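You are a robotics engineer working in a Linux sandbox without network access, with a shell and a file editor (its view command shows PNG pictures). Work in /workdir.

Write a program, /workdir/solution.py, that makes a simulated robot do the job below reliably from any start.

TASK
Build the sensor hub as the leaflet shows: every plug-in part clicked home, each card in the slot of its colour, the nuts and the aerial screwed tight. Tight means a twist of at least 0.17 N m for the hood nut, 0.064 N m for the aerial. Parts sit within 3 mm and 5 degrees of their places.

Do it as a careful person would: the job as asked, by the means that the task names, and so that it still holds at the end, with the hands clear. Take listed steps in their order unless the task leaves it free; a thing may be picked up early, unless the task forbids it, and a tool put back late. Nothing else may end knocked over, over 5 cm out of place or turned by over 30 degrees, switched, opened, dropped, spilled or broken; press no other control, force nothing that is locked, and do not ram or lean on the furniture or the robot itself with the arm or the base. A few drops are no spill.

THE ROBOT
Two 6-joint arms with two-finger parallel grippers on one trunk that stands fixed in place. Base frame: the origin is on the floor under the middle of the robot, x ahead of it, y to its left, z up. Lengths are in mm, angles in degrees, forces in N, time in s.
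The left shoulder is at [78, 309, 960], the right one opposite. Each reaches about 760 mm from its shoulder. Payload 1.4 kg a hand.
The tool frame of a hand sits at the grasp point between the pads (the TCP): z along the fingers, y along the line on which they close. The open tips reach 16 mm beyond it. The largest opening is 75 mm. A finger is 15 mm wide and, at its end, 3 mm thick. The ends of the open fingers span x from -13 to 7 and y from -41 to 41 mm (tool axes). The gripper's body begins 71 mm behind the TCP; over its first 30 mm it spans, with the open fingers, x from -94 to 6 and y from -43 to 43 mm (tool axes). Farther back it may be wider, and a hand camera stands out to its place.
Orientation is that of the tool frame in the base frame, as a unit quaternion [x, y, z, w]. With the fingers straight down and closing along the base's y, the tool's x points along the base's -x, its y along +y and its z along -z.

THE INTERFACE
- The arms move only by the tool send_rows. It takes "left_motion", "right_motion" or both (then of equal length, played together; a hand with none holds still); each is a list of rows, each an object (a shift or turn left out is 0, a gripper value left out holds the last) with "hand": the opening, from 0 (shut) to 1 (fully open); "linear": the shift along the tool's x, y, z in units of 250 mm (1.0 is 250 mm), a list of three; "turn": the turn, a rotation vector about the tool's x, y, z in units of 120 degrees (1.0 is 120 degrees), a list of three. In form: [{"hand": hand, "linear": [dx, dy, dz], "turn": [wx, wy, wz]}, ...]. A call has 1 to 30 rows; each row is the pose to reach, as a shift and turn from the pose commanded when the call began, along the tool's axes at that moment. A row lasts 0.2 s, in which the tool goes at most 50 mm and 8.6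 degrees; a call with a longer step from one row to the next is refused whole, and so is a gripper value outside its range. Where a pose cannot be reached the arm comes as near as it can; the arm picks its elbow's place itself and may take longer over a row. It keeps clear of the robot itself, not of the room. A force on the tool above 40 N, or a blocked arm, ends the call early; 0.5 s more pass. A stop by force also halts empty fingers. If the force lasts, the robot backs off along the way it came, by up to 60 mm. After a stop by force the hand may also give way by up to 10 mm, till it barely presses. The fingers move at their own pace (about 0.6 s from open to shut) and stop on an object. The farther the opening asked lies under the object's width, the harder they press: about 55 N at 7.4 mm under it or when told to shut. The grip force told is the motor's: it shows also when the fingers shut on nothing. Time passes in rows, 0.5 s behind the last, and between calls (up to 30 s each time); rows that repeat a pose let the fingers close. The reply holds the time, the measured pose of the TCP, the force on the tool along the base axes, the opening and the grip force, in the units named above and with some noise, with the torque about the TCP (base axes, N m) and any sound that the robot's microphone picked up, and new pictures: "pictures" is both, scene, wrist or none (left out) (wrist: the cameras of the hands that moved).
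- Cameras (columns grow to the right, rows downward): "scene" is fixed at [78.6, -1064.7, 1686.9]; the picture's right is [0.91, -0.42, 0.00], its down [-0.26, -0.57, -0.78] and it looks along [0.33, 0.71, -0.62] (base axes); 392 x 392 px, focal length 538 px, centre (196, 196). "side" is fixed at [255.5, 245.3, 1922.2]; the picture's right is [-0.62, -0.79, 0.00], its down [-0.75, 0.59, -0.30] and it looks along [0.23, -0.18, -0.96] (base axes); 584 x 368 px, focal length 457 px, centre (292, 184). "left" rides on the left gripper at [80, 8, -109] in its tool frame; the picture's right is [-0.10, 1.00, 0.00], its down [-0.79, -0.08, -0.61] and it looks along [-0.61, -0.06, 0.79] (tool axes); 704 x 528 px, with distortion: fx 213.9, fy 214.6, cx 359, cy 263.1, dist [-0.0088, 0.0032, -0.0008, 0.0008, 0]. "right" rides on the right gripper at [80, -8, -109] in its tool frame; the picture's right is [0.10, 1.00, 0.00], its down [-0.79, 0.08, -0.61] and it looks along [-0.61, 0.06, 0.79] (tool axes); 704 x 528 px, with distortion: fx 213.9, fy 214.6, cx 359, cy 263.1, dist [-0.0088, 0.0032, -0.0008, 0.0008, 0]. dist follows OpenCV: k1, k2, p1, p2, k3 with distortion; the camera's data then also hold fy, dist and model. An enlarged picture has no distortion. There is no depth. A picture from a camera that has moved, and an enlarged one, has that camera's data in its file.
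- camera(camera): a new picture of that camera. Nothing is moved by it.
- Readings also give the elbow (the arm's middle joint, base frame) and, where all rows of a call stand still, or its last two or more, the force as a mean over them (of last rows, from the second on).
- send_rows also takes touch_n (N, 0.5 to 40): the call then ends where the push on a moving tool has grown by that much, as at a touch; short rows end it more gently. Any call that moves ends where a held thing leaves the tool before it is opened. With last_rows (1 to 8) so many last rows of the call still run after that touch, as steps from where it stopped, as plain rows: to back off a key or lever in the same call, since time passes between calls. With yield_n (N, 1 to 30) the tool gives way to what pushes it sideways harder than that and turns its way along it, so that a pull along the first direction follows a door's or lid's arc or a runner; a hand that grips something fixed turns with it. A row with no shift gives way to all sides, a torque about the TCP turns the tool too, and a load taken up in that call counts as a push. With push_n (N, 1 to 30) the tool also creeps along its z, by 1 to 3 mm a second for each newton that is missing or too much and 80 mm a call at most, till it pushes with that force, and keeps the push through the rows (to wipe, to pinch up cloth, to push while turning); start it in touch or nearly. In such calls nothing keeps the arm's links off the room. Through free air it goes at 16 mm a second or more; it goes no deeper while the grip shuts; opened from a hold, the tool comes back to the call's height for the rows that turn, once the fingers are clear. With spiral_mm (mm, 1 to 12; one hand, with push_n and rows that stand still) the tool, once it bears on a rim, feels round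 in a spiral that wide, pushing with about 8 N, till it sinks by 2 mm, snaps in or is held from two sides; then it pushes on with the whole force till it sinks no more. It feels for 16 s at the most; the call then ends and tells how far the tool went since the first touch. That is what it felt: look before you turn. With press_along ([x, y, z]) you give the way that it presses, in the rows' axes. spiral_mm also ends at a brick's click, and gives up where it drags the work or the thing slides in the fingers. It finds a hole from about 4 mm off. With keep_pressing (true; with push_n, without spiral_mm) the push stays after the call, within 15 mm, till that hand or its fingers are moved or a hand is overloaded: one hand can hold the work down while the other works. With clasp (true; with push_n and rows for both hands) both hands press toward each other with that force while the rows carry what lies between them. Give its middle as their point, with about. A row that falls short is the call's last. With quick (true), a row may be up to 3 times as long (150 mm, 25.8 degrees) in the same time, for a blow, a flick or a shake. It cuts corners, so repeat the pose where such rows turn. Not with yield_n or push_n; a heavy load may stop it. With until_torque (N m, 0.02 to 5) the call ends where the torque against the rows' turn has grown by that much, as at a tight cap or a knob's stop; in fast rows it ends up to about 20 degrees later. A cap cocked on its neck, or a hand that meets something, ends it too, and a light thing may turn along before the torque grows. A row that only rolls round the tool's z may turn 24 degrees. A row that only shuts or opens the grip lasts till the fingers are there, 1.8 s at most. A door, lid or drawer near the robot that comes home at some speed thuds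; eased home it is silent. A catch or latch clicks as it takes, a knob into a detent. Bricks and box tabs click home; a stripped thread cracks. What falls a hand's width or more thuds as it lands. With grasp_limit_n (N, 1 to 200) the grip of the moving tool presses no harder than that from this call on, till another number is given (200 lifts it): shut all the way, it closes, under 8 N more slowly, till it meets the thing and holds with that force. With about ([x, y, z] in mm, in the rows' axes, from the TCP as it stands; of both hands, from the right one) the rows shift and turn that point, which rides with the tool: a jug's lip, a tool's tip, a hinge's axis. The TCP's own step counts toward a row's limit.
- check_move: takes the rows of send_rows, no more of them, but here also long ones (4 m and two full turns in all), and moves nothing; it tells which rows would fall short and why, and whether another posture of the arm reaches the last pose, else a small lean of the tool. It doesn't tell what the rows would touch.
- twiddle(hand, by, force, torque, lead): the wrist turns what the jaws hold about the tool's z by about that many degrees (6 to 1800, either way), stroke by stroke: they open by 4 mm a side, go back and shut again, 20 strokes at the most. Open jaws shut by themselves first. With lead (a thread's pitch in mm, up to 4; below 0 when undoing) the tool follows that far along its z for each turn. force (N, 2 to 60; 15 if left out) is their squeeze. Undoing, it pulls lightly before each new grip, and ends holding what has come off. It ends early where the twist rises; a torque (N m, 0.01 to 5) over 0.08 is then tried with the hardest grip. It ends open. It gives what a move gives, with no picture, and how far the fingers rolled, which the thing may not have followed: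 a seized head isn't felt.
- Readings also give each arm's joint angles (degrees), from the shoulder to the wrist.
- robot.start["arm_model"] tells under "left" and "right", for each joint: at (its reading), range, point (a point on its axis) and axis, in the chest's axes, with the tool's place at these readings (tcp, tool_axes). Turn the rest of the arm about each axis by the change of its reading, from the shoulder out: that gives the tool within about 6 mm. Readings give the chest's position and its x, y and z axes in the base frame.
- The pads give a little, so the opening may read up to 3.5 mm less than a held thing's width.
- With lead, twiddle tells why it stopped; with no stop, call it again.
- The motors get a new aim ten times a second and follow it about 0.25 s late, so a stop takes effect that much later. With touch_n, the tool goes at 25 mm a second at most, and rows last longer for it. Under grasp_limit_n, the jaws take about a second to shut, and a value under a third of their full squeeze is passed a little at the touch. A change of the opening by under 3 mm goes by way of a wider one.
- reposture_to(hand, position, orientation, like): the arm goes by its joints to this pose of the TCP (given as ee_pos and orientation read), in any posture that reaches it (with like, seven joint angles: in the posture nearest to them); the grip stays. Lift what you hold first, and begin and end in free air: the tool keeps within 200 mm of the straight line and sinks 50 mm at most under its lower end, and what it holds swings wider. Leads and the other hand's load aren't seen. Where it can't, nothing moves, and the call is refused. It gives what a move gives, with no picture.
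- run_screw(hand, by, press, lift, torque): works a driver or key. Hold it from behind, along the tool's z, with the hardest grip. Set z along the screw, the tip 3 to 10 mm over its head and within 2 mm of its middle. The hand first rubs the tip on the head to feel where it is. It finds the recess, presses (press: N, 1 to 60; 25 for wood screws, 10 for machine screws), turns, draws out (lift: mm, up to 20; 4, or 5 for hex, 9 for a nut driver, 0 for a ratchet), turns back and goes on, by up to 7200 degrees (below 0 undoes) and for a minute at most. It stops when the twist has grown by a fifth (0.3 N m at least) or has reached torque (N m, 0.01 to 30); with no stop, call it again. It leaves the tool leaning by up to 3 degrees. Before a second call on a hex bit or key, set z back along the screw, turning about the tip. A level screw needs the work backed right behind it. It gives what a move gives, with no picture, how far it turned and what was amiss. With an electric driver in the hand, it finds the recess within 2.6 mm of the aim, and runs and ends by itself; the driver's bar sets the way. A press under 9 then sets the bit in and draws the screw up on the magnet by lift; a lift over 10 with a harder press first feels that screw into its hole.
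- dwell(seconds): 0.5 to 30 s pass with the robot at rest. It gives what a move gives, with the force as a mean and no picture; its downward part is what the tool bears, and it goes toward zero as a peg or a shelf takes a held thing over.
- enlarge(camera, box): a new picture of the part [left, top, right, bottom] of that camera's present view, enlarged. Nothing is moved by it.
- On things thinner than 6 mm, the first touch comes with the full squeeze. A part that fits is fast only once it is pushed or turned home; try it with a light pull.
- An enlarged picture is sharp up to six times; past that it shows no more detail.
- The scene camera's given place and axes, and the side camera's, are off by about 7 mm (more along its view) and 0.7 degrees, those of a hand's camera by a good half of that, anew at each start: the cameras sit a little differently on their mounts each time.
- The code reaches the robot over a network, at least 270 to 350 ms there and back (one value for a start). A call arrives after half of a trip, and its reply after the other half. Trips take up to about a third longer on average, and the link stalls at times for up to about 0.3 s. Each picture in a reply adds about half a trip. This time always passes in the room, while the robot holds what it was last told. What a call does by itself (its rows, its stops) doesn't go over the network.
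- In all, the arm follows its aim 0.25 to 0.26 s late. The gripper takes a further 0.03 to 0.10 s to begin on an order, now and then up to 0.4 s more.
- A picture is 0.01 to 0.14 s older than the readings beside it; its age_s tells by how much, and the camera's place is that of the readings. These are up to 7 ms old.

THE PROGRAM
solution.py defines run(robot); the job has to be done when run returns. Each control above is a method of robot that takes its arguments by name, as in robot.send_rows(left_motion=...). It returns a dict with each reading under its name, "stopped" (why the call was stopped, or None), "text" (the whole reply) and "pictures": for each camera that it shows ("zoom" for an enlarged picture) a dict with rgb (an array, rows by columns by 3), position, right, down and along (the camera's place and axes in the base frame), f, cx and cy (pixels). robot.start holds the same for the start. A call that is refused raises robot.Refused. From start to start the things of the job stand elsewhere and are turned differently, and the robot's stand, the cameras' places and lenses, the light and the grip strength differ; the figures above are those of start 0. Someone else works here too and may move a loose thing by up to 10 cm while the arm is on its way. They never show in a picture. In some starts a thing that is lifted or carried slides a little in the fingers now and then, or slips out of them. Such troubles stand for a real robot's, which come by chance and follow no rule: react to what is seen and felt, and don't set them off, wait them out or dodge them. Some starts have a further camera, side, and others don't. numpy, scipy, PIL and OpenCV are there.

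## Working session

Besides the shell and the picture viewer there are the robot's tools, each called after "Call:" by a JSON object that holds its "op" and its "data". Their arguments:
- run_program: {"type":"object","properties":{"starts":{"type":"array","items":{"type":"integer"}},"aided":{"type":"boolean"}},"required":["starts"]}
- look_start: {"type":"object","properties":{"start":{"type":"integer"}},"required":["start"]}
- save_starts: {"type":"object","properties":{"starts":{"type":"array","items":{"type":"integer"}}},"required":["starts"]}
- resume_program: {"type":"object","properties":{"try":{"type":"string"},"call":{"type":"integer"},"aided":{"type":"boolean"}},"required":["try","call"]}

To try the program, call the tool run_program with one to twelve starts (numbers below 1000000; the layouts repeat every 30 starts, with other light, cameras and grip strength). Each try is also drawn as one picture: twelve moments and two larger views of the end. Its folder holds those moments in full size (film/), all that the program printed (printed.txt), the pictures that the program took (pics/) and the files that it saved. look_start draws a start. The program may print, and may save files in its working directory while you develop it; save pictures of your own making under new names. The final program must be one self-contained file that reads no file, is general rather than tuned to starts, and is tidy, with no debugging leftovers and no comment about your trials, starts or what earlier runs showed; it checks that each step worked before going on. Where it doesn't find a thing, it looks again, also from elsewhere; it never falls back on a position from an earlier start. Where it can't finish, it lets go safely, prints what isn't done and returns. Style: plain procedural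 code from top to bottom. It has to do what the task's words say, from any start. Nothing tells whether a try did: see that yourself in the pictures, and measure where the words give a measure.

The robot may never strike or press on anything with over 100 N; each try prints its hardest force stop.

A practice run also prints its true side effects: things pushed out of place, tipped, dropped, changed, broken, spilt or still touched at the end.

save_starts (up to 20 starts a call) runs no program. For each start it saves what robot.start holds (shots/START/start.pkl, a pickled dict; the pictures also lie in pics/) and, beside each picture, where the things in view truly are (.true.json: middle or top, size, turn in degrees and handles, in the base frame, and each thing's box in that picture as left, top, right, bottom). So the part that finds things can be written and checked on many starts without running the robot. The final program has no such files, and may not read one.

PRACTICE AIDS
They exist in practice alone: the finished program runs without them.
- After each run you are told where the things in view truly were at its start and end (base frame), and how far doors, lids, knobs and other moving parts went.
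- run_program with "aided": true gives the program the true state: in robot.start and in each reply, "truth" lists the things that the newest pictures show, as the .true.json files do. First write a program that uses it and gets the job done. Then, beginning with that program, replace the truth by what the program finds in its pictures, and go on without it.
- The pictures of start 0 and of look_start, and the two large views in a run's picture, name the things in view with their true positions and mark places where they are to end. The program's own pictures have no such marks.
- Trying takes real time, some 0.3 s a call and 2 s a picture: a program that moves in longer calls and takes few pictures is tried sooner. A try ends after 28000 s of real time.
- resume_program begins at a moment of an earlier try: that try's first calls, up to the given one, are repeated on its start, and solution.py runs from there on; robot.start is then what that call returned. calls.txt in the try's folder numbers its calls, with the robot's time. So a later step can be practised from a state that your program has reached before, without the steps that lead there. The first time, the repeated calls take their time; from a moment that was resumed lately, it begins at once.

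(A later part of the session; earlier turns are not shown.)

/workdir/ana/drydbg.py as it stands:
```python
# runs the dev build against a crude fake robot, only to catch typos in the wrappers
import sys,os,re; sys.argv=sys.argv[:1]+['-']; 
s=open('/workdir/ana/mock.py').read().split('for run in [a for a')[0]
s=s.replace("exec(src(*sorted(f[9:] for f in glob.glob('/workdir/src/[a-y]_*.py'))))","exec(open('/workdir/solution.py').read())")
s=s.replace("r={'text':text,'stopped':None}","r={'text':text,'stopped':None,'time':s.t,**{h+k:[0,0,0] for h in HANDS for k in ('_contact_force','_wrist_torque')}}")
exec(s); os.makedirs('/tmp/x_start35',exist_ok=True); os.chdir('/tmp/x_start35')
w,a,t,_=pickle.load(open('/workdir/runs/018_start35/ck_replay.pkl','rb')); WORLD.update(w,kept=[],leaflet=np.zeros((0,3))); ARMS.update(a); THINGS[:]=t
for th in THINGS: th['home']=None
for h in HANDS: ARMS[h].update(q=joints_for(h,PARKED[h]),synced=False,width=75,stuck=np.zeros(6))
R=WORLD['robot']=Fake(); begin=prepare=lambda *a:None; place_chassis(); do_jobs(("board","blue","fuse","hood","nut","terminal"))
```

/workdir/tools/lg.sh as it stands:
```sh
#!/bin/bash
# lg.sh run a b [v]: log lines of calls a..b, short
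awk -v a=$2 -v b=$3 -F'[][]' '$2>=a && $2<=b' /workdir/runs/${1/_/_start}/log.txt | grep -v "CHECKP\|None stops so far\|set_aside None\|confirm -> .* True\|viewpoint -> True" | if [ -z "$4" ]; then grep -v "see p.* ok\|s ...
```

```bash
cd /workdir && sed -n 255,285p src/i_find.py; export OMP_NUM_THREADS=1 OPENBLAS_NUM_THREADS=1; ./m.sh dev/t14.py; time python3 ana/drydbg.py 2>&1 | tail -5
```

```text
    if the('chassis')['found']:
        WORLD.setdefault('back', place_of(the('chassis'))[0] + 240)
    for thing in known():
        if thing['kind'] not in BIG and not thing['home'] and not thing['hand'] and shows_bare(picture, colours, thing):
            lose(thing)
    for kind in [kind for kind in MAIN if kind not in BIG and not all(thing['found'] for thing in things_of(kind))]:
        for hull, rise in patches(picture, colours, kind):
            missing = [thing for thing in things_of(kind) if not thing['found']]
            place = on_level(picture, centroid(hull), TABLE + rise + (6 if kind in CARDS + ('flex',) else MIDDLES[kind][2]))
            if (missing and place[0] < WORLD.get('back', 750) and in_frame(picture, hull).all()
                    and all(norm((place_of(other) - place)[:2]) > 14 for other in known() if other['kind'] not in BIG and not other['home'])
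                    and (poses := silhouette_poses(picture, kind, hull, rise))
                    and not recognise(snap(hand, apply(poses[0], CORNERS[kind]), 15), missing[0], poses)):
                WORLD['suspects'].append((kind, place))
    return picture


def confirm(hand, thing):
    """Takes a close look at a loose thing, to see that it is still there and which way round. Else it counts as lost.

    One that was missed like this before, and then found again in the same place, is taken to be there."""
    picture, pose, middle = snap(hand, corners_of(thing), 18), pose_of(thing), shift(*MIDDLES[thing['kind']])
    score, seen, _ = best_match(picture, thing, [pose])
    if thing['kind'] not in SYMMETRY:
        rival, turned, other = best_match(picture, thing, [pose @ middle @ turn(0, 0, 180) @ inv(middle)])
        if rival > max(1.05 * score + 2, 8):
            set_pose(thing, other, looseness(thing['kind'], pose))
            score, seen = rival, turned
    if score > 5 and not register(picture, thing, 0.55, 25, seen):
        loosen(thing, looseness(thing['kind'], pose))
        score *= register(picture, thing, 0.55, 40, seen)
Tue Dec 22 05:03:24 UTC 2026
t 1083 cpu 120 not:
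real	2m4.811s
user	1m59.197s
sys	0m0.639s
```

```bash
cd /workdir && cat tools/ev.py | head -40; cat tools/pv.py | head -30; python3 tools/ev.py 029_367 | cut -c1-1500; python3 tools/ev.py 029_373 | cut -c1-1500; python3 tools/ev.py 029_376 | cut -c1-1500
```

```text
# ev.py run... : one compact line of events per run
import sys,re,glob
for a in sys.argv[1:]:
  for run in sorted(glob.glob('/workdir/runs/'+(a.replace('_','_start') if '_' in a else a+'_start*'))):
    out=[]; 
    for l in open(run+'/log.txt',errors='ignore'):
        m=re.match(r'\[(\d+)\] +(?:t(\d+) +)?(.*)',l)
        if not m:
            if 'Error' in l: out.append('CRASH:'+l.strip()[:60])
            continue
        n,t,s=m.groups(); w=s.split()
        if not w: continue
        if s.startswith('do_job ====='): out.append(f'\n  [{n}] t{t} {w[2].upper()}')
        elif s.startswith('do_job ->') and 'False' in s: out.append('**NOTDONE**')
        elif w[0]=='pick' and w[1]!='->': out.append(f'{w[2]}:{w[1][0]}{w[3][0]}{w[6][4:]}')
        elif s.startswith('pick -> False'): out[-1]+=f'!{n}'
        elif s.startswith('close_on -> False'): out[-1]+=f'(w{w[4]}/{w[6]})'
        elif w[0]=='put_down': out.append('>')
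        elif w[0]=='hand_over' and w[1]=='->': out.append('H' if w[2]=='True' else f'H!{n}')
        elif w[0]=='lose': out.append(f'lose({w[1]})@{n}')
        elif w[0]=='drag' and w[1]=='->': out.append('DRAG'+re.sub(r' +',' ',s[7:]).split(' 7')[0].replace('[ ','[')+']')
        elif w[0]=='line_up' and w[1]=='->' and w[2]=='[]': out.append(f'lineup!{n}')
        elif w[0] in('enter','has_entered'): out.append('E' if w[3]=='True' else f'e!{n}'+re.sub(r' +',' ',s[s.index('['):]).replace('[ ','[').rsplit(' ',3)[0][:16])
        elif w[0]=='push_home': out.append('P' if w[2]=='True' else f'p!{n}')
        elif w[0]=='lies_home': out.append('L' if w[2]=='True' else f'l!{n}')
        elif w[0]=='screw_home' and w[1]=='->': out.append('S' if w[2]=='True' else f's!{n}')
        elif w[0]=='feel_round': out.append('~')
        elif w[0]=='NOTE': out.append('{'+s[5:]+'}')
        elif w[0]=='>' and ('stopped' in s or 'pop' in s or 'thud' in s or 'crack' in s or 'reach' in s):
            k='force' if 'force' in s else 'left' if 'left the tool' in s else 'pop' if 'pop' in s else 'thud' if 'thud' in s else 'crack' if 'crack' in s else 'reach' if 'reach' in s else 'tq' if 'torque' in s or 'twist' in s else s[2:40]
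            out.append(f'<{k}@{n}>')
        elif w[0]=='REFUSED': out.append(f'<REFUSED@{n}>')
        elif s.startswith('CHECKPOINT survey'): out.append(f'surveyed@{n}')
    s=' '.join(out)
    s=re.sub(r'\n  \[\d+\] t\d+ (\w+) \w+:[lr]f-?\d+ (E|E [PLS]|P) ?(?=\n|$)',lambda m:' '+m.group(1).lower()+'✓ ',s)
    print(run.split('/')[-1],s)
import sys,glob
from PIL import Image, ImageDraw
run=sys.argv[1]; d='runs/%s_start%s'%tuple(run.split('_')); ns=[int(a) for a in sys.argv[2:]]
cols=3 if len(ns)>4 else 2; w=1500//cols; h=w*3//4
W=Image.new('RGB',(1500,h*((len(ns)+cols-1)//cols)))
import pickle,io,numpy as np
for k,n in enumerate(ns):
    f=glob.glob(f'{d}/p{n:04d}.jpg')
    if not f: print('no',n); continue
    i=Image.open(f[0]).convert('RGB').resize((w,h)); ImageDraw.Draw(i).text((5,5),str(n),fill=(255,0,0)); W.paste(i,(k%cols*w,k//cols*h))
W.save('v/a.png')
029_start367 surveyed@50 flex:rf0 > terminal:lf0 > DRAG [432.5 24.3] 
  [102] t174 BOARD blue:lc0 > yellow:lc0 > relay:lf0 > board:lf27 > board:lf9 E 
  [186] t356 BLUE blue:rg0 H {DROP blue [447. 137. 849.]} lose(blue)@213 blue:lc0(w0.0/11.5)!230 blue:lc20 lose(blue)@232!234 blue:lc10(w0.4/10.0)!242 blue:lc0 > blue:rg11 H E P 
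  [295] t591 RED red:lc20(w0.1/32.9)!304 red:lc20 lose(red)@306!308 red:lc20 > red:lg1 H {DROP red [465.  64. 848.]} lose(red)@349 red:lr28 lose(red)@382!384 **NOTDONE** 
  [459] t918 RELAY relay:rf0 {DROP relay [455. -89. 791.]} > lose(relay)@480 relay:lf0 > relay:rf20 E P 
  [529] t1088 RELAY relay:lf0 > relay:rf10 {DROP relay [464. -34. 815.]} lose(relay)@559 relay:lc20 lose(relay)@573!576 relay:lc52 lose(relay)@578!580 relay:lc20 lose(relay)@582!584 relay:lc20 > relay:lf38!606 relay:lc35 lose(relay)@608!610 relay:lf38!622 relay:lc48 > relay:lf38!638 relay:lc35!640 **NOTDONE** 
  [640] t1411 FUSE fuse:lf20 {DROP fuse [441. -57. 835.]} lose(fuse)@652 red:lr20 lose(red)@660!662 fuse:rf43 > lose(fuse)@679 fuse:lc62 lose(fuse)@689!691 fuse:lf29 P 
  [716] t1611 HOOD hood:rf28 e!748[-2.1 1.6 11.2 0 e!759[-2.8 0.8 11.8 0 e!770[-1.9 1.7 10.6 e!781[-1.6 2.2 10.2 e!792[-1.5 2.3 9. e!799[-1.1 2.3 8.1 > hood:rf28 e!842[-2.8 0.4 7.1 e!853[-2.3 0.7 5.1 e!864[-2.6 0.8 11.4 e!875[-1.4 -0.5 5.8 e!886[-1.8 0.7 4.8 e!897[-2.4 0.3 5. > hood:rf43 e!939[-0.9 0.2 4.5 e!950[-0.7 1.1 4.1 e!961[-0.6 0.9 4.1 e!972[-0.3 0.8 3.7 e!983[-0.5 1.4 3.5 e!994[-0.9 0.8 3.9 > hood:rf43 e!1037[-2. -0.5 3.6 e!1048[-1.7 0.5 4.1 e!1059[1.6 -0.2 6.8 e!1070[-0.4 -0.8 4.5 - e!1081[-2.2 -0. 3.4 e!1092[-2.5 -0.7 4. > hood:rf28 e!1133[-0.8 1. 4.1 e!1144[-1.5 0.9 3.9 0. e!1155[-1.4 0.7 4.2 e!1166[-0.7 1.6 3.6 e!1176[-1.8 0.6 3.7 e!1185[-0.6 0.2 4.4 > **NOTDONE** 
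  [1194] t2434 NUT **NOTDONE** 
  [1194] t2434 FLEX flex:rf28 {DROP flex [395. 112. 894.]} <thud@1203> lose(flex)@1205 flex:lf28 > flex:lf0 E P 
  [1276] t2646 TERMINAL terminal:lf10 {DROP terminal [424. -23. 885.]} <thud@1286> lose(terminal)@1288 terminal:rf0 P 
  [1316] t2751 AERIAL **NOTDONE**
029_start373 surveyed@51 red:lg1!56 red:lc0 > relay:lf28 > relay:rf10 > fuse:rf0 > nut:rf0 > nut:rf0 lose(nut)@136!137 nut:rf0 > DRAG [413.2 -20.] 
  [176] t339 BOARD red:lg0 > relay:lf0 > board:lf37 > board:lf9 E 
  [250] t512 BLUE blue:lf26!258 blue:lc0(w0.0/32.4)!268 blue:lc20(w0.0/32.3)!277 blue:lc0 > blue:lg1 H {DROP blue [452.  75. 846.]} lose(blue)@318 
  [320] t647 BOARD board:rf10 lose(board)@322!325 blue:rc10 lose(blue)@334!334 blue:rc10!345 blue:rc10!347 blue:rc10!349 blue:rc10 <send_rows stopped in row 12 (right han@356> <send_rows stopped in row 17 (right han@358>!360 blue:rc10 lose(blue)@362!364 board:rf10 e!407[-1.9 -0.8 2.3 E lose(blue)@420 lose(blue)@427 lose(blue)@433 lose(blue)@439 lose(blue)@445 lose(blue)@451 lose(blue)@457 lose(blue)@463 lose(blue)@469 lose(blue)@475 **NOTDONE** 
  [475] t1031 RED red:lg1 H {DROP red [449.  -4. 847.]} lose(red)@499 red:rr28(w0.0/34.6)!519 red:lr20 lose(red)@522!523 red:lr20(w0.0/24.6)!538 red:lr28 lose(red)@540!542 red:lc20!544 red:rc36 lose(red)@550!550 red:lc20 > red:lg1 H e!606[-4.1 6.9 21.3 e!617[-2.7 4.8 21. e!628[-1.5 4.8 21.5 e!639[-2.2 4. 21.4 e!650[-1. 2.4 21.4 e!661[-2.2 3. 21.3 > lose(red)@670 red:lg28 > red:lg1 H e!732[1.3 0.7 21.7 e!743[-0.3 0.2 21.7 e!754[0.1 0.8 21.3 e!765[1. -0.6 20.9 1. e!776[-0.2 0.9 21.2 e!787[-0.6 0.3 21.1 > lose(red)@796 red:rg20!806 red:rg1!808 red:rg1 H e!847[-0.2 -0.3 21.3 e!858[0.1 -2.2 23.2 e!869[15.9 5.4 18.2 e!877[8.6 0.4 5.3 e!888[0.7 2.5 20.6 e!899[-0.8 1.5 20.8 > lose(red)@908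 red:lg28 H E P 
  [953] t2040 RELAY relay:rf0 {DROP relay [ 467. -111.  849.]} lose(relay)@967 relay:rf17 lose(relay)@978!980 relay:rf20 E P 
  [1002] t2173 RELAY relay:rf28 {DROP relay [470. -78. 842.]} lose(relay)@1014 relay:lf28 lineup!1034 > relay:lf28 e!1067[6.1 5.2 21.7 e!1077[-6.1 7.4 8.2 E P 
  [1090] t2393 FUSE fuse:rf0 {DROP fuse [402. -94. 836.]} lose(fuse)@1104 fuse:lf55 > lose(fuse)@1126 fuse:rf43 lose(fuse)@1139!1141 fuse:rc55 > fuse:rf0 P 
  [1177] t2670 HOOD hood:rf52 {DROP hood [ 451. -546.  837.]} lose(hood)@1195
029_start376 surveyed@50 relay:lf0 > flex:rf0 > DRAG [413.4 39.3]  board✓ 
  [130] t270 BLUE blue:lg3 H {DROP blue [431. 148. 858.]} lose(blue)@156 blue:lf22 E P 
  [189] t386 RED red:lc0 > red:lg1 H {DROP red [412.  59. 849.]} lose(red)@230 **NOTDONE** 
  [304] t620 RELAY relay:rf0 {DROP relay [464. -58. 840.]} lose(relay)@317 red:lc0 > relay:lf28 e!364[14.9 11.4 33.9  e!374[14.4 13.8 32.7 e!382[21.6 11.6 23.2 e!391[-0.2 21.2 23.8 e!400[11.6 4.4 17.1 > relay:lf28 e!436[14.5 -5.2 8.4 e!446[10.3 3.2 11.7 e!455[12.1 -5.1 8.2 e!464[11. 3.5 11.1 e!472[12.1 -5.3 8.2 e!481[10.6 1.1 12. -0 > relay:lf0 > relay:rf0 lose(relay)@519!519 relay:lf28 > relay:rf0 e!555[8.5 -3.8 17.8 e!566[17.5 5.5 1. E P 
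  [579] t1277 RELAY relay:rf21 lose(relay)@586!588 relay:rc36 > relay:rf0 {DROP relay [436. -46. 835.]} lose(relay)@617 relay:lc43!633 relay:lc35 lose(relay)@635!638 relay:lf20 E P 
  [661] t1494 FUSE fuse:lf10 {DROP fuse [407. -55. 822.]} lose(fuse)@673 fuse:lf20 e!698[-14.9 -2.2 -0. e!707[-13.1 11.5 -1.2 P 
  [716] t1625 HOOD hood:rf28 {DROP hood [ 535. -230.  838.]} lose(hood)@733 nut:rr28 > hood:rc0 lose(hood)@761!762 fuse:rc0 > hood:rf20 e!809[2. -7. 23.3 e!817[1.5 -9.3 22.6 e!825[3.7 -8.2 20.8 e!833[1.6 -7. 18.8 e!842[-0.9 -7.9 17. e!850[-1.2 -9.1 15.1 > hood:rf31 e!888[-4.5 11.8 27. e!897[-0.7 9.7 17.2 e!905[-0.6 9.8 18.5 e!913[-0.1 10.1 18.5 e!921[-0.3 10.1 18.7 e!929[-1.1 10. 18.8 > hood:rf36 e!967[-0.5 -7.6 20. - e!975[-0.6 -0.8 19.6 e!983[-2.9 -6.8 22.2 e!991[-1. 0.3 25.8 e!999[-1.5 -5.1 22.2 e!1007[-4.3 4.2 27.6 > hood:rc12!1030 hood:rc12 > lose(hood)@1046 hood:rf20 e!1080[0.3 -9.7 22.4 e!1088[0.9 -9.9 23.2 e!1096[2. -12.8 15.3 e!1104[0.9 -12.7 15.4 e!1112[2.1 -12.6 15.6  e!1120[2.5 -12.5 15.8 > **NOTDONE** 
  [1129] t2552 NUT **NOTDONE** 
  [1129] t2552 FLEX flex:lf28 {DROP flex [388.  92. 894.]} <thud@1140> lose(flex)@1142 flex:rf28 e!1164[-4.9 -2.6 4.2 E P 
  [1179] t2677 TERMINAL terminal:rf0 {DROP terminal [413. -20. 885.]} lose(terminal)@1192 terminal:rf20
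```

```bash
cd /workdir && cat src/j_grasps.py
```

```text
# ---------------------------------------------------------------- choosing grasps

# The block that the fingers pinch: its middle, length and width, its foot and top, and how low the fingertips go on it.
HOLDS = {'relay': (0, 0, 15, 28, 0, 27, 13), 'fuse': (0, 0, 26, 10, 0, 18, 11), 'flex': (0, 0, 24, 12, 0, 12, 7.2),
         'terminal': (0, 0, 22, 14, 0, 18, 11), 'board': (-3, 8, 22, 39, 0, 24.4, 6), 'hood': (0, 0, 56, 18, LID, LID + 16, LID + 3),
         'nut': (0, 0, 24, 24, 0, 14, 3.5), 'aerial': (0, 0, 15, 15, 0, 28, 7), **{colour: (0, 0, 12, 32, 34, 44, 35) for colour in CARDS}}
LEAD_END = (-5.5, 0, 9.7, 3.8, 31.2, 38, 31.5)
TILTS = (-35, -24, -12, 0, 10, 20, 28, 36, 43, 48, 52, 55, 57, 59, 62, 66)
SCREWED = ('nut', 'aerial')
# From how high a part has to come straight down to its place.
HEADROOM = {kind: 80 if kind == 'hood' else 70 if kind == 'board' else 45 if kind in CARDS else 20 for kind in HOLDS}
CHANCE = np.random.default_rng(0)
STAGING = 3.0
MARGIN = 7.0
OPEN_GRIPPER = edge_points(gripper(75))
# The leaflet's steps: the kind of part, the thing it goes on, and its place on that thing.
JOBS = [{'kind': kind, 'base': base, 'pose': shift(*place), 'done': False, 'failed': []} for kind, base, place in [
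    ('board', 'chassis', (0, 0, PLATE + 10.6)),
    *[(kind, 'board', (x, y, 0)) for kind in CARDS + ('relay', 'fuse') for x, y in PLACES[kind]],
    ('hood', 'chassis', (0, 24, PLATE + 1.8)),
    *[('nut', 'hood', (x, 0, LID)) for x, _ in POSTS],
    *[(kind, 'board', (x, y, 0)) for kind in ('flex', 'terminal') for x, y in PLACES[kind]],
    ('aerial', 'hood', (75, 0, LID + 3))]]


def goal_of(job):
    return pose_of(the(job['base'])) @ job['pose']


def on_chassis(job):
    """The drawn place of a job's part on the chassis."""
    return job['pose'] if job['base'] == 'chassis' else on_chassis(next(base for base in JOBS if base['kind'] == job['base'])) @ job['pose']


def pinch(x, y, low, heading, tilt):
    """The tool's pose with the fingertips over a point and their lowest corner at a height."""
    corner = 6.5 * np.clip(tilt / 40, -1, 1)
    rise = (6.5 - abs(corner)) * abs(np.sin(np.radians(tilt)))
    return shift(x, y, low + rise) @ pointing(heading, tilt) @ shift(0.5 - corner, 0, -16)


def grasp(use, pose, width, tilt, cost=0.0, family=None):
    """A way to hold a thing: what it serves for, the tool's pose in the thing's frame, the width pinched, and a cost."""
    return {'use': use, 'pose': pose, 'width': width, 'cost': cost + (tilt / 36) ** 2 + 0.5 * (tilt < 0), 'family': family}


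def fitting_grasps(kind):
    """The grasps with which a part can be put in its place."""
    x, y, length, width, _, _, low = HOLDS[kind]
    tilts = (0, 4, 8, 12) if kind in SCREWED else TILTS[1:] if kind in BIG else TILTS[1:-4]
    return [grasp('fit', pinch(x, y, low, heading, tilt), length if heading % 180 else width, tilt,
                  tilt / 4 * (kind in SCREWED), (heading % SYMMETRY.get(kind, 360), tilt))
            for heading in range(0, 360, 20 if kind in SCREWED else 90) for tilt in tilts]


def edge_grasps(kind):
    """The grasps across a lying card's side edges, which leave its grip block free for the other hand."""
    return [grasp('give', inv(rest) @ pinch(*apply(rest, vec(0, 0, 23))[:2], TABLE + 0.5, heading, tilt), 56, tilt)
            for rest in resting_poses(kind)[1:3] for heading in (0, 180) for tilt in TILTS[1:-7]]


def block_of(hold, pose):
    x, y, length, width, foot, top, _ = hold
    return apply(pose, np.array(list(itertools.product(span(x, length), span(y, width), (foot, top)))))


def carrying_grasps(kind, pose, step):
    """The grasps from above on a thing in any pose. A rough one is askew, and turns the thing as it closes.

    To reach far, the hand leans till its camera all but touches the bench, and nips a near edge or the end of a lead."""
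    grasps, ground = [], apply(pose, MIDDLES[kind] * (1, 1, 0))[2] if lean_of(pose) < 20 and kind == 'board' else TABLE
    level = pose[:3, np.argmin(np.abs(pose[2, :3]) + (0.1, 0, 0.2))]
    for hold in [HOLDS[kind]] + [LEAD_END] * (kind == 'flex' and lean_of(pose) < 20):
        x, y, _, width, foot, top, low = hold
        block, middle = block_of(hold, pose), apply(pose, vec(x, y, 0.4 * foot + 0.6 * top))
        low = max(TABLE + 1.5, block[:, 2].max() - (4.5 if kind in CARDS else max(top - low, 9)))
        for angle, tilt in itertools.product(range(0, 360, step), TILTS[-3:] if hold is LEAD_END else TILTS):
            heading = np.degrees(np.arctan2(level[1], level[0])) + angle
            ahead = turn(0, 0, heading)[:3, 0]
            height = max(low, min(ground + 3 + 2.9 * (tilt - 55), block[:, 2].max() - (7 if kind in BIG else 4.5)))
            near = np.sort((block - middle) @ ahead)[3] + 4
            for back in (0, near) if tilt > 55 and near < -2 and kind not in BIG + SCREWED else (0,):
                tool, extra = pinch(*(middle + back * ahead)[:2], height, heading, tilt), 4 * (back < 0) + 4 * (hold is LEAD_END)
                if kind in SCREWED and lean_of(pose) < 45:
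                    grasps.append(grasp('rough', inv(pose) @ tool, width, tilt, 0, tilt))
                elif (across := np.ptp(block @ tool[:3, 1])) < 62:
                    grasps.append(grasp('rough' if angle % 90 or extra else 'carry', inv(pose) @ tool, across, tilt, 0.5 + 4 * (angle % 90 > 0) + extra, tilt))
    return grasps


def crowding(opening, pose, cloud, roomy=4.0):
    gap = clearance(gripper(min(opening, 75)), pose, cloud, roomy)
    return 2.5 * (1 - gap / roomy) ** 2 if gap > 0 else np.inf


def setbacks(failures, grasps):
    """For each hand and grasp, a cost for the times that one like it has failed."""
    costs, poses = np.zeros((2, len(grasps))), np.array([each['pose'] for each in grasps])
    for hand, failed in failures:
        costs[HANDS.index(hand)] += 2 * (np.linalg.norm(twist(inv(failed) @ poses)[:, 3:], axis=1) < 15)
    return costs


def hub_pose():
    """Where the chassis is, or is being taken."""
    return WORLD.get('goal', pose_of(the('chassis')))


def hub_points(job):
    """Points on the hub as it will be when a job's turn has come."""
    before = next(i for i, other in enumerate(JOBS) if other is job)
    return apply(hub_pose(), np.concatenate([SKINS['chassis']] + [
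        apply(on_chassis(other), SKINS[other['kind']]) for i, other in enumerate(JOBS) if i < before or other['done']]))


def turning_range(hand, place, hold, most=4.5):
    """The longest run of headings, clockwise, through which a hand can turn a part at a place."""
    angles = np.arange(360, -360, -5)
    tools = place @ np.array([upright(0, 0, 2, angle) for angle in angles]) @ hold
    return max((run[1:] for run in np.split(angles, np.flatnonzero(approach_cost(hand, tools) > most))), key=len)


def fitting_costs(job, grasps):
    """For each hand and grasp, the cost of finishing a job with it."""
    place, cloud, costs = hub_pose() @ on_chassis(job), hub_points(job), np.full((2, len(grasps)), np.inf)
    if 'goal' not in WORLD:
        cloud = np.concatenate([cloud, obstacles(*[thing for thing in THINGS if thing['home'] or thing['kind'] in ('chassis', job['kind'])])])
    tools = place @ np.array([each['pose'] for each in grasps])
    reaches = np.array([approach_cost(hand, tools, HEADROOM[job['kind']]) for hand in HANDS])
    for family in {each['family'] for each in grasps if each['use'] == 'fit'}:
        alike = [i for i, each in enumerate(grasps) if each['family'] == family]
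        if job['kind'] in SCREWED:
            sweeps = vec(*[5 * len(turning_range(hand, place, grasps[alike[0]]['pose'], 2)) for hand in HANDS])
            cost = np.where(sweeps > 40, (240 / (sweeps + 1)) ** 2 - 1, np.inf)
        else:
            cost = np.min([reaches[:, i] + crowding(grasps[i]['width'] + 4, tools[i], cloud, 2.5) for i in alike], 0)
        costs[:, alike] = cost[:, None] + grasps[alike[0]]['cost']
    costs += setbacks(job['failed'], grasps)
    for i, each in enumerate(grasps):
        if each['use'] == 'give':
            for h in (0, 1):
                takers = [j for j in np.argsort(costs[1 - h]) if grasps[j]['use'] == 'fit' and costs[1 - h, j] < np.inf][:4]
                costs[h, i] = min([costs[1 - h, j] + meeting_cost(each['pose'], grasps[j]) for j in takers], default=np.inf)
    return costs


def meeting_cost(giver, taker):
    """How near two grippers come when both are on a card."""
    lifted = shift(0, 0, 2 * TABLE)
    return crowding(taker['width'] + 16, lifted @ taker['pose'], apply(lifted @ giver, OPEN_GRIPPER), 14)


def hemmed_in(thing):
    """Whether the fingertips may not get down beside a card: it rests on something, or they did not before."""
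    return place_of(thing)[2] > TABLE + 7 or abs(lean_of(pose_of(thing)) - 81) > 11 or len(thing['failed']) > 0


def picking_costs(thing, grasps, cloud):
    """For each hand and grasp, the cost of taking a thing from where it is. Notes how far the fingers should open."""
    tools = pose_of(thing) @ np.array([each['pose'] for each in grasps])
    costs = np.array([approach_cost(hand, tools) for hand in HANDS])
    for i, (each, tool) in enumerate(zip(grasps, tools)):
        if costs[:, i].min() < np.inf:
            cost, each['opening'] = np.inf, 75
            for spare in (16, 11, 7):
                if cost > (16 - spare) / 7 and abs(tool[2, 1]) < 0.6:
                    cost, each['opening'] = min((cost, each['opening']), (
                        crowding(each['width'] + spare, tool, cloud, 3) + (16 - spare) / 7, each['width'] + spare))
            costs[:, i] += cost + each['cost'] + 8 * (each['use'] == 'give' and hemmed_in(thing))
    return costs + setbacks(thing['failed'], grasps)


def movable_for(thing):
    """The small things that could be cleared away to make room for a large one that is still to be picked up."""
    return [other for other in known() if thing['kind'] in BIG and not thing['hand'] and not other['home'] and other['kind'] not in BIG + ('aerial',)]


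def spots_for(thing, rests):
    """Poses in which a thing could be put down with room round it, which rest each is, and their costs."""
    kind, movable = thing['kind'], movable_for(thing)
    taken = footprints([corners_of(other) for other in known(thing, *movable) if not other['hand']] + WORLD['kept'])
    room, parts = distance_from(taken | ~WORLD['bench']), np.array([place_of(other) for other in movable]).reshape(-1, 3)
    radii = vec(*[norm(np.ptp(corners_of(other), axis=0)[:2]) / 2 for other in movable])
    low, high = CORNERS[kind].min(0), CORNERS[kind].max(0)
    lattice = np.array(list(itertools.product(*[np.linspace(a, b, int((b - a) / 25) + 2) for a, b in zip(low, high)])))
    places = GRID[25:125:4, 55:345:4].reshape(-1, 3) * (1, 1, 0)
    places = places[room[cells_of(places)] > 15]
    spots, numbers, costs = [], [], []
    for (number, rest), yaw in itertools.product(enumerate(rests), range(0, 360, 15)):
        turned = turn(0, 0, yaw) @ rest
        gap = room[cells_of(places[:, None] + apply(turned, lattice))].min(1)
        here, gap = places[gap > 8], gap[gap > 8]
        local = apply(inv(turned), parts - here[:, None])
        covered = (np.maximum(low - local, local - high)[..., :2].max(2) < radii + 8).sum(1)
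        spots.append(turned + np.pad(here[..., None], ((0, 0), (0, 1), (3, 0))))
        numbers.append(np.full(len(here), number))
        costs.append((np.maximum(0, (25 if kind in BIG else 40) - gap) / 20) ** 2 + covered + number * (kind in BIG)
                     + np.linalg.norm((here - place_of(thing))[:, :2], axis=1) / 600)
    spots, numbers, costs = map(np.concatenate, (spots, numbers, costs))
    chosen = np.argsort(costs + 7 * CHANCE.random(len(costs)))[:2000]
    return spots[chosen], numbers[chosen], costs[chosen]


def plan(thing, job, must_move=False):
    """The cheapest way to get a thing to where a job needs it, putting it down up to twice for a new grasp.

    Gives the cost and the first step: a hand, a grasp, and the pose in which to put the thing down, or None."""
    kind, pose = thing['kind'], pose_of(thing)
    grasps = fitting_grasps(kind) + (edge_grasps(kind) if kind in CARDS else [])
    last, now = fitting_costs(job, grasps), picking_costs(thing, grasps, obstacles())
    h, i = np.unravel_index(np.argmin(now + last), now.shape)
    direct = np.inf if must_move else now[h, i] + last[h, i], HANDS[h], grasps[i], None
    if direct[0] < STAGING + 2 * last.min() + 0.5:
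        return direct
    fallen = kind not in CARDS and lean_of(pose) > 45
    rests = resting_poses(kind)[:5 if fallen else 1] if kind not in CARDS else resting_poses(kind)[slice(7, 11) if lean_of(pose) > 140 else slice(1, 3)]
    rests += [grounded(kind, pose)] * (kind == 'board')
    others = carrying_grasps(kind, pose, 15)
    costs, tilts = picking_costs(thing, others, obstacles()), vec(*[each['family'] for each in others])
    ranked = [np.where(tilts == tilt, row, np.inf) for row in costs for tilt in TILTS]
    best = sorted({i for row in ranked for i in np.argsort(row)[:6 if fallen else 3] if row[i] < np.inf})
    later = [each for rest in rests[kind not in SCREWED:] if fallen or kind in SCREWED
             for each in carrying_grasps(kind, rest, 90) if each['cost'] > 1]
    grasps += [others[i] for i in best] + later
    now = np.hstack([now, costs[:, best], np.full((2, len(later)), np.inf)])
    last = np.hstack([last, np.full((2, len(grasps) - last.shape[1]), np.inf)])
    cloud = obstacles(thing, *movable_for(thing))
    if must_move:
        last, cloud = np.minimum(last, 25), np.concatenate([cloud, hub_points(job)])
    return min(direct, plan_by_table(thing, rests, grasps, now, last, cloud), key=first)


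def plan_by_table(thing, rests, grasps, now, last, cloud):
    """The cheapest plan with stops on the bench, given the costs of each grasp now and at the last, and what is in the way."""
    spots, numbers, price = spots_for(thing, rests)
    if not len(spots):
        return np.inf, None, None, None
    tools, own = np.array([each['pose'] for each in grasps]), vec(*[each['cost'] for each in grasps])
    there, checked = np.full((len(spots), 2, len(grasps)), np.inf, np.float32), set()
    for (number, rest), (i, each) in itertools.product(enumerate(rests), enumerate(grasps)):
        if abs((rest @ tools[i])[2, 1]) < 0.2 and (cost := crowding(each['width'] + 10, rest @ tools[i], cloud[:0], 3)) < np.inf:
            for h, hand in enumerate(HANDS):
                there[numbers == number, h, i] = cost + approach_cost(hand, spots[numbers == number] @ tools[i])
    for _ in range(250):
        held, stages = last, []
        for _ in range(2):
            onward = (there + own + held).reshape(len(spots), -1)
            via = there + (onward.min(1) + price + STAGING)[:, None, None]
            stages.insert(0, (via, onward, held < last))
            held = np.minimum(last, via.min(0))
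        total = now + via.min(0)
        h, i = taken = np.unravel_index(np.argmin(total), total.shape)
        visits = []
        for via, onward, staged in stages:
            spot = np.argmin(via[:, taken[0], taken[1]])
            visits.append((spot, taken[1]))
            taken = np.unravel_index(np.argmin(onward[spot]), last.shape)
            visits.append((spot, taken[1]))
            if not staged[taken]:
                break
        if np.isinf(total[h, i]) or checked >= set(visits):
            return total[h, i], HANDS[h], grasps[i], spots[visits[0][0]]
        for spot, j in set(visits) - checked:
            cost = crowding(grasps[j]['width'] + 14, spots[spot] @ tools[j] @ shift(0, 0, -3), cloud, 6)
            there[spot, :, j] += cost * (cost > 0.3)
            price[np.linalg.norm((spots - spots[spot])[:, :2, 3], axis=1) < 30] += 0.2 * (cost > 1)
        checked |= set(visits)
    return np.inf, None, None, None
```

```bash
cd /workdir && W=170 tools/lg.sh 029_367 349 392 v | grep -v "settle\|viewpoint" | head -70; ls runs/029_start367/ | grep -E "^p03[5-9].*jpg" | tr '\n' ' '
```

```text
[349] t693 lose red [422 21 824]
[349] t693 check_board begin
[352] see p352 l chassis ok sh 0.76 chi 2 srch 24 d [2.1 -1.8 0.2 0.2 0 -0.4] sd [1.3 1.2 0.8 0.2 0.1 0.1] 0.2s
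[352] see p352 l board ok sh 0.70 chi 0 srch 32 d [1 -1.4 0.1 -0.3 -0.1 -0.4] sd [1.6 1.4 0.9 0.2 0.2 0.2] 0.4s
[355] see p355 r chassis ok sh 0.86 chi 0 srch 21 d [-0.9 0.3 0.2 -0.1 0 0.3] sd [0.8 0.6 1.1 0.3 0.2 0.1] 0.3s
[355] see p355 r board ok sh 0.85 chi 2 srch 18 d [-1.2 0.3 0.1 -0.4 -0 0.3] sd [1 0.7 1.2 0.2 0.2 0.2] 0.6s
[355] t712 check_board -> True
[358] see p358 l chassis ok sh 0.84 chi 2 srch 18 d [0.5 1 0.1 -0 -0.3 -0.1] sd [0.4 0.6 1.4 0.2 0.2 0.2] 0.2s
[358] see p358 l hood ok sh 0.80 chi 6 srch 12 d [-1.4 -1 -0 -0.4 0.5 0.3] sd [2.1 0.9 1.4 0.3 0.2 0.2] 0.1s
[360] see p360 l None ok sh 0.77 chi 17 srch 15 d [1.8 0.2 -3.3 0.1 -0.1 0 ] sd [0.6 0.2 0.7 0.3 0.3 0.3] 0.1s
[361] see p361 l chassis ok sh 0.84 chi 7 srch 11 d [1.6 -0.8 -0.8 0.4 -0.4 0 ] sd [0.3 0.9 1.7 0.3 0.2 0.2] 0.2s
[361] see p361 l board ok sh 0.86 chi 6 srch 9 d [-0.3 0.4 0.6 -0.6 0.1 -0.3] sd [0.4 1 1.8 0.4 0.4 0.2] 0.3s
[363] see p363 l None ok sh 0.91 chi 35 srch 17 d [3.4 0.6 -4.4 0.2 0.7 0.5] sd [0.8 0.2 1 0.4 0.4 0.4] 0.1s
[364] see p364 l chassis ok sh 0.72 chi 2 srch 12 d [-1.4 0.6 0.1 -0.2 -0 0.3] sd [1.4 0.9 1.9 0.3 0.2 0.2] 0.3s
[364] see p364 l board ok sh 0.80 chi 6 srch 9 d [-0.4 -0.6 0.9 -0.7 -0.1 -0.1] sd [1.6 1 2 0.4 0.3 0.2] 0.5s
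[365] recog p365 red 12 no [455 25 769] 1.3s
[375] recog p375 red 12 no [452 73 771] 1.9s
[377] see p377 r None ok sh 0.73 chi 3 srch 16 d [0.6 -0.2 -0.8 -0.1 0.1 -0.2] sd [0.6 0.2 0.7 0.3 0.3 0.3] 0.1s
[378] see p378 r chassis ok sh 0.90 chi 9 srch 12 d [0.2 -0.4 -1 0.7 0.4 0.1] sd [0.4 0.8 1.8 0.5 0.2 0.2] 0.3s
[378] see p378 r board ok sh 0.82 chi 5 srch 10 d [-0.4 0 0.6 -0.4 -0.3 0 ] sd [0.7 1 1.9 0.5 0.4 0.2] 0.4s
[379] see p379 r red ok sh 0.61 chi 6 srch 6 d [-11.4 1.9 -21 0.6 0.7 -1.4] sd [2.8 0.5 5.2 0.8 0.8 0.8] 0.1s
[379] recog p379 red 12 YES [448 65 803] 24 125 1.3s
[379] t755 pick left red rough w33 open49 tilt28 at [442 47.5 815.5] y23.9 l125.3 q[26 34 98 25 74 -32]
[382] t769 lose red [448 65 803]
[382] t769 confirm -> red False
[383] see p383 l chassis ok sh 0.82 chi 4 srch 14 d [1.3 0.4 0.7 -0.4 -0.2 0 ] sd [0.8 0.3 0.9 0.2 0.1 0.1] 0.4s
[383] see p383 l board ok sh 0.68 chi 8 srch 11 d [-0 -0.7 -0.4 -0.1 -0.2 -0.2] sd [0.8 0.2 1 0.3 0.2 0.2] 0.5s
[384] recog p384 red 12 no [465 57 786] 2.1s
[384] t769 pick -> False width 49.7
[386] see p386 l chassis ok sh 0.86 chi 1 srch 16 d [0.4 -0.2 -0.3 -0.1 -0.2 -0.2] sd [0.4 0.6 1.4 0.2 0.2 0.1] 0.2s
[388] see p388 l None ok sh 0.76 chi 7 srch 13 d [1.6 0.2 -2 0.1 -0 0 ] sd [0.6 0.2 0.7 0.3 0.3 0.3] 0.1s
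[389] see p389 l chassis ok sh 0.86 chi 5 srch 11 d [0.8 -0.5 -0.8 0.4 -0.2 0 ] sd [0.3 0.9 1.7 0.3 0.2 0.2] 0.2s
[389] see p389 l board ok sh 0.86 chi 4 srch 9 d [-0.1 0.1 0.4 -0.5 0.1 -0.1] sd [0.4 1 1.8 0.4 0.4 0.2] 0.5s
[391] see p391 l None ok sh 0.92 chi 16 srch 15 d [2.4 0.5 -2.8 0 0.6 0.2] sd [0.8 0.2 1 0.4 0.4 0.4] 0.1s
[392] see p392 l chassis ok sh 0.75 chi 3 srch 12 d [-0.2 0.7 -1.1 -0 -0.3 0.2] sd [1.3 0.9 1.9 0.4 0.2 0.2] 0.3s
[392] see p392 l board ok sh 0.81 chi 8 srch 9 d [-0.2 -0.3 1.1 -0.7 -0.1 -0 ] sd [1.6 1 2 0.4 0.3 0.2] 0.5s
p0352.jpg p0355.jpg p0358.jpg p0360.jpg p0361.jpg p0363.jpg p0364.jpg p0365.jpg p0367.jpg p0369.jpg p0371.jpg p0374.jpg p0375.jpg p0377.jpg p0378.jpg p0379.jpg p0382.jpg p0383.jpg p0384.jpg p0386.jpg p0388.jpg p0389.jpg p0391.jpg p0392.jpg p0393.jpg p0395.jpg p0397.jpg p0399.jpg 
```

```bash
cd /workdir && python3 tools/pv.py 029_367 358 365 375 379 382 384
```

```text
(no output)
```

View /workdir/v/a.png

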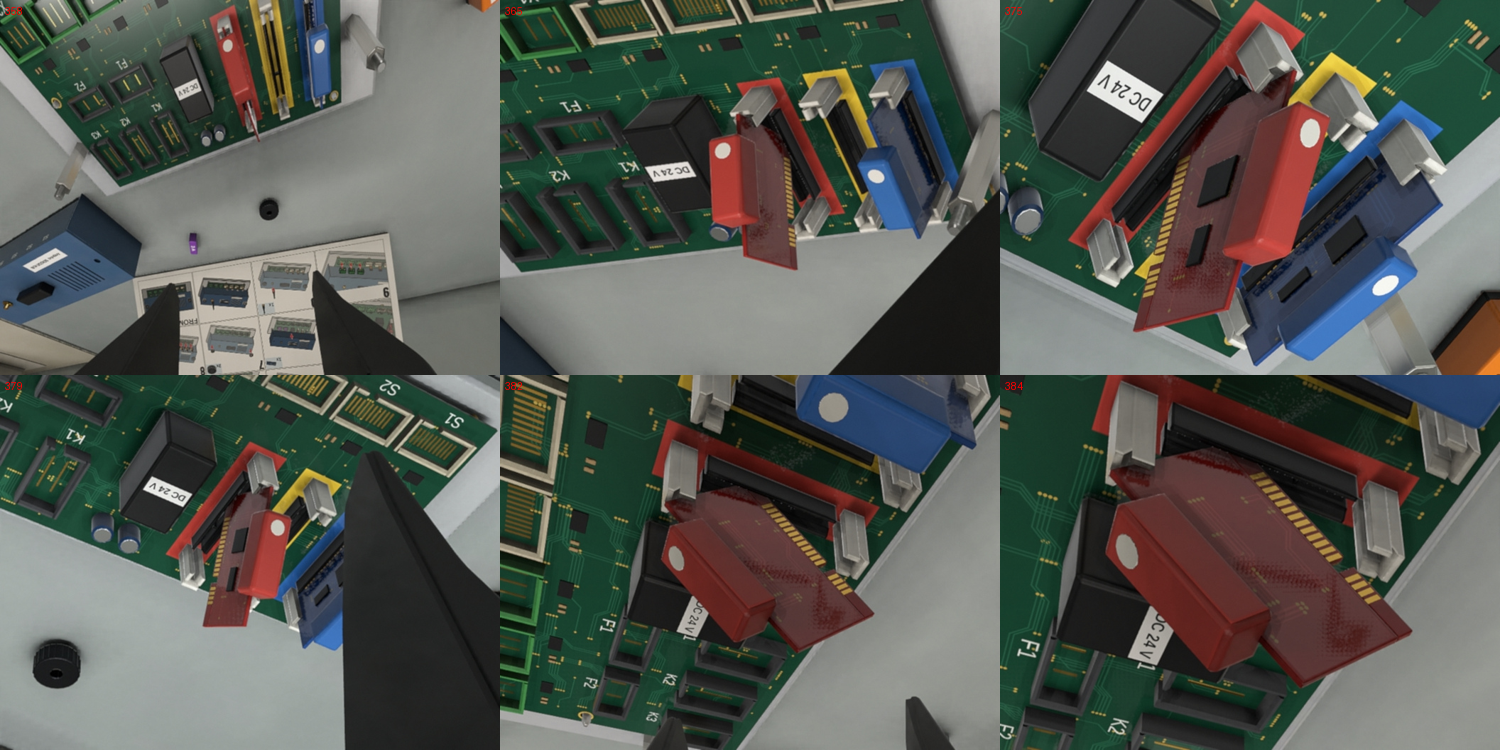

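```bash
cd /workdir && cat tools/fv.py; cat ana/lensb.py | head -40; cat src/d_vision.py
```

```text
import sys,pickle,numpy as np,cv2,glob
exec(''.join(open(f).read() for f in sorted(glob.glob('src/[a-y]_*.py'))))
ims=[]
for a in sys.argv[1:]:
    r,s,n=a.split('_'); d=f'runs/{r}_start{s}/p{int(n):04d}'
    p=pickle.load(open(d+'.pkl','rb')); p['rgb']=cv2.imread(d+'.jpg')[...,::-1].copy(); im=p['rgb'].copy()
    for f in p['fits']:
        if f['kind'] is None:
            pt,nr,c=outline(p,finger_shape(p['width']),f['pose'],(),4)
            for u in project(p,apply(f['pose'],pt)): cv2.circle(im,tuple(int(v) for v in u),1,(255,0,0),-1)
            print(a,p['width'],f['share'],p['f'])
    ims.append(cv2.resize(im,(704,528)))
while len(ims)%2: ims.append(ims[0]*0)
cv2.imwrite('v/a.png',np.vstack([np.hstack(ims[i:i+2]) for i in range(0,len(ims),2)])[...,::-1])
import pickle,glob,re,sys,numpy as np
np.set_printoptions(precision=1,suppress=True,linewidth=200)
for d in sorted(glob.glob('runs/029_start*'))+sorted(glob.glob('runs/02[678]_start*'))[:int(sys.argv[1])]:
    L=open(d+'/log.txt').read().split('\n')
    hand=None; res={'left':[],'right':[]}; last=None
    for l in L:
        m=re.search(r'pick (left|right) \w+ \w+ w\d+ open\d+ tilt(\d+)',l)
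        if m: hand,tilt=m[1],int(m[2])
        m=re.search(r'bear -> \[\s*(\S+)\s+(\S+)',l)
        if m: last=float(m[2])
        if 'feel_bench True' in l and tilt<30: res[hand].append(last-4.2)
    w=pickle.load(open(d+'/ck_end.pkl','rb'))[0]
    out=d[5:]
    for i,h in enumerate(res):
        f=[re.search(r'None (ok|NO) sh (\S+) chi (\S+)',l) for l in L if f' {h[0]} None ' in l][:2]
        out+=f" | {h[0]} n{len(res[h]):2d} med {np.median(res[h]) if res[h] else 0:4.1f} lens {w['state'][27*i+21:27*i+24]} "+' '.join(f'{m[1]}/{m[2]}/{m[3]}' for m in f)
    print(out)


# ---------------------------------------------------------------- fitting a shape to a picture

def features(rgb):
    """Brightness and two colour ratios, all logarithmic, so that shade and colour cast only shift them."""
    r, g, b = np.moveaxis(np.log(np.asarray(rgb, np.float32) + 10), -1, 0)
    return np.stack([0.15 * (r + g + b), r - g, b - g], -1)


TINTS = features(list(COLOURS.values()))


def project(picture, points):
    return points[..., :2] / np.maximum(points[..., 2:], 1) * picture['f'] + (picture['cx'], picture['cy'])


def rays(picture, pixels):
    flat = (pixels - vec(picture['cx'], picture['cy'])) / picture['f']
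    return np.concatenate([flat, np.ones(flat.shape[:-1] + (1,))], -1)


def sample(image, pixels):
    where = (pixels - 0.5).astype(np.float32)
    return cv2.remap(image, where[..., 0], where[..., 1], cv2.INTER_LINEAR, borderMode=cv2.BORDER_REPLICATE)


def in_frame(picture, pixels, border=3):
    height, width = picture['rgb'].shape[:2]
    return ((pixels > border) & (pixels < (width - border, height - border))).all(-1)


def cast(picture, scene, pixels):
    """Depth and material at the pixels, for a list of shapes with their poses in the camera's frame."""
    ray = rays(picture, pixels)
    depth, material = np.full(len(ray), np.inf), np.zeros(len(ray), int)
    for shape, pose in scene:
        eye = inv(pose)[:3, 3]
        local = ray @ pose[:3, :3]
        for body in shape:
            corners = project(picture, apply(pose, body['points']))
            near = np.flatnonzero(((pixels >= corners.min(0)) & (pixels <= corners.max(0))).all(1))
            if len(near):
                rate = local[near] @ body['planes'][:, :3].T + 1e-12
                t = -(body['planes'][:, :3] @ eye + body['planes'][:, 3]) / rate
                enter = np.where(rate < 0, t, 0).max(1)
                hit = (enter < np.where(rate > 0, t, np.inf).min(1)) & (enter < depth[near])
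                depth[near[hit]], material[near[hit]] = enter[hit], body['material']
    return depth, material


def outline(picture, shape, pose, others, spacing):
    """Points on the shape's visible borders between two materials, with the contrast to expect there."""
    eye = inv(pose)[:3, 3]
    found = []
    for index, body in enumerate(shape):
        a, b, one, other = body['edges'].T
        points, normals = body['points'], body['planes'][:, :3]
        facing = normals @ eye + body['planes'][:, 3] > 0
        corners = project(picture, apply(pose, points))
        counts = np.clip(np.linalg.norm(corners[a] - corners[b], axis=1) / spacing, 1, 150).astype(int)
        counts *= facing[one] != facing[other]
        edge = np.repeat(np.arange(len(a)), counts)
        along = (np.arange(len(edge)) - np.repeat(counts.cumsum() - counts, counts) + 0.5) / counts[edge]
        run = points[b[edge]] - points[a[edge]]
        point = points[a[edge]] + along[:, None] * run
        outward = normals[one[edge]] + normals[other[edge]]
        across = unit(np.cross(point - eye, run))
        across *= np.sign((across * outward).sum(1, keepdims=True))
        found.append((point, point + body['radius'] * (across - outward), across,
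                      np.stack([0 * edge + index, a[edge], b[edge], along], 1)))
    sharp, point, across, ident = map(np.concatenate, zip(*found))
    seen = apply(pose, sharp)
    pixel = project(picture, seen)
    normal = unit(project(picture, apply(pose, sharp + 0.1 * across)) - pixel)
    keep = in_frame(picture, pixel) & (seen[:, 2] > 20)
    point, seen, pixel, normal, ident, sharp = point[keep], seen[keep], pixel[keep], normal[keep], ident[keep], sharp[keep]
    depth, material = cast(picture, [(shape, pose), *others], np.concatenate([pixel - normal, pixel + normal]))
    depth, material = depth.reshape(2, -1), material.reshape(2, -1)
    own = np.array([body['material'] for body in shape])[ident[:, 0].astype(int)]
    keep = (depth.min(0) > seen[:, 2] - 1.5 - 4 * seen[:, 2] / picture['f']) & (material[0] == own)
    keep &= (material[0] != material[1]) & (material[1] != MATERIALS.index('finger'))
    outline.ident = (ident[keep], (point - sharp)[keep])
    return point[keep], normal[keep], (TINTS[material[1]] - TINTS[material[0]])[keep]


def smoothed(picture, blur):
    if ('smooth', blur) not in picture:
        picture['smooth', blur] = cv2.GaussianBlur(features(picture['rgb']), (0, 0), blur)
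    return picture['smooth', blur]


def responses(picture, pixel, normal, contrast, reach, blur):
    """How well the picture shows the expected contrast at steps along each point's normal."""
    step = max(0.5, blur / 2)
    offsets = np.arange(-np.ceil(reach / step), np.ceil(reach / step) + 1) * step
    line = pixel[:, None] + offsets[:, None] * normal[:, None]
    gap, image = (0.7 + blur) * normal[:, None], smoothed(picture, blur)
    sideways = gap[..., ::-1] * (1.5, -1.5)
    change = sum(sample(image, line + gap + k * sideways) - sample(image, line - gap + k * sideways)
                 for k in (-1, 0, 1)) / 3
    size = np.linalg.norm(contrast, axis=1)[:, None]
    along = (change * contrast[:, None]).sum(2) / size
    agreement = np.clip(along / (np.linalg.norm(change, axis=2) + 1e-6), 0, 1)
    return offsets, along * agreement ** 2 / size


def best_shift(picture, pixel, normal, contrast, reach):
    """The shift of the whole outline in the picture at which most of it meets an edge."""
    stride = max(1.5, reach / 25)
    offsets, response = responses(picture, pixel, normal, contrast, reach, 1.5)
    response = maximum_filter1d(np.clip(response, 0, 0.35), 2 * round(stride) + 1)
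    shifts = np.stack(np.meshgrid(*[np.arange(-reach, reach + 1, stride)] * 2), -1).reshape(-1, 2)
    shifts = shifts[np.linalg.norm(shifts, axis=1) <= reach]
    column = np.rint((normal @ shifts.T - offsets[0]) / (offsets[1] - offsets[0])).astype(int)
    votes = np.take_along_axis(response, np.clip(column, 0, len(offsets) - 1), 1).mean(0)
    return shifts[np.argmax(votes * (1 - 0.15 * (shifts ** 2).sum(1) / reach ** 2))]


def fit(picture, shape, guess, spread, others=(), search=12, start=None):
    """Fits a shape's pose (camera frame) to a picture, from a guess with that covariance and up to search px off.

    Gives the pose, the share of the outline that was found, the measured twist from the guess and its covariance."""
    pose, share, information, prior = guess if start is None else start, 0.0, np.zeros((6, 6)), np.linalg.inv(spread)
    for width in [width for width, beyond in ((0, 12), (24, 60), (12, 9)) if search > beyond] + [6, 3, 2]:
        for spacing in (4 if 0 < width < 6 else 7, 2):
            point, normal, contrast = outline(picture, shape, pose, others, spacing)
            if len(point) > 24:
                break
        if len(point) < 12:
            share = 0.0
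            break
        pixel = project(picture, apply(pose, point))
        if width == 0:
            offsets = (normal @ best_shift(picture, pixel, normal, contrast, search))[:, None]
            strength, width = np.ones_like(offsets), 6
        else:
            steps, response = responses(picture, pixel, normal, contrast, width + 1.5, np.clip(width / 8, 0.7, 1.5))
            left, middle, right = response[:, :-2], response[:, 1:-1], response[:, 2:]
            peak = (middle > left) & (middle >= right) & (middle > 0.07) & (middle > 0.25 * response.max(1)[:, None])
            offsets = steps[1:-1] + (steps[1] - steps[0]) * np.clip(
                (right - left) / (2 * (2 * middle - left - right) + 1e-9), -1, 1)
            strength = peak * np.minimum(middle, 0.4) / 0.4
        rate = np.stack([((project(picture, apply(pose @ from_twist(0.01 * e), point)) - pixel) * normal).sum(1)
                         for e in np.eye(6)], 1) * 100
        change, before = np.zeros(6), twist(inv(guess) @ pose)
        for sigma in width * vec(1, 0.7, 0.5, 0.4, 0.3, 0.3):
            weight = strength * (np.exp(-0.5 * ((offsets - (rate @ change)[:, None]) / sigma) ** 2) if offsets.shape[1] > 1 else 1)
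            total = weight.sum(1)
            wanted = (weight * offsets).sum(1) / (total + 1e-9)
            trust = total / (total + 0.1) / max(1, len(point) / 40) / max(0.5, width / 4) ** 2
            information = (rate.T * trust) @ rate
            change = np.linalg.solve(information + prior, (rate.T * trust) @ wanted - prior @ before)
        pose = pose @ from_twist(change)
        share = float(((strength > 0) & (np.abs(offsets - (rate @ change)[:, None]) < 1.5)).any(1).mean())
        fit.last = (point, normal, pixel + wanted[:, None] * normal, total / (total + 0.1), outline.ident)
    noise, moved = np.linalg.inv(information + 1e-4 * np.eye(6)), twist(inv(guess) @ pose)
    return pose, share, moved + noise @ prior @ moved, noise + (shape_error(pose, point) if share else 0)


def shape_error(pose, points):
    """The covariance that small faults of a shape add to a fit: they tell most on a small thing's distance and tilt."""
    middle, small = points.mean(0), (33 / max(25, norm(np.ptp(points, axis=0)))) ** 2
    turns = np.hstack([np.cross(middle, np.radians(np.eye(3))), np.eye(3)]) * (0.1 + 3 * small)
    seen = apply(pose, points)
    area = cv2.contourArea(cv2.convexHull((seen[:, :2] / seen[:, 2:] * seen[:, 2].mean()).astype(np.float32)))
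    away = np.pad(middle - inv(pose)[:3, 3], (0, 3)) * (0.005 + 14 / max(area, 330))
    return turns.T @ turns + np.outer(away, away) + np.diag(vec(0.15, 0.15, 0.15, 0, 0, 0) ** 2)


def support(picture, shape, pose, others):
    """How much speaks for a pose: the outline that the picture shows, less a price for all of it."""
    point, normal, contrast = outline(picture, shape, pose, others, 3)
    if len(point) < 12:
        return 0.0
    response = responses(picture, project(picture, apply(pose, point)), normal, contrast, 1.5, 1.0)[1]
    return float((np.clip(response.max(1) / 0.3, 0, 1) - 0.45).sum())
```

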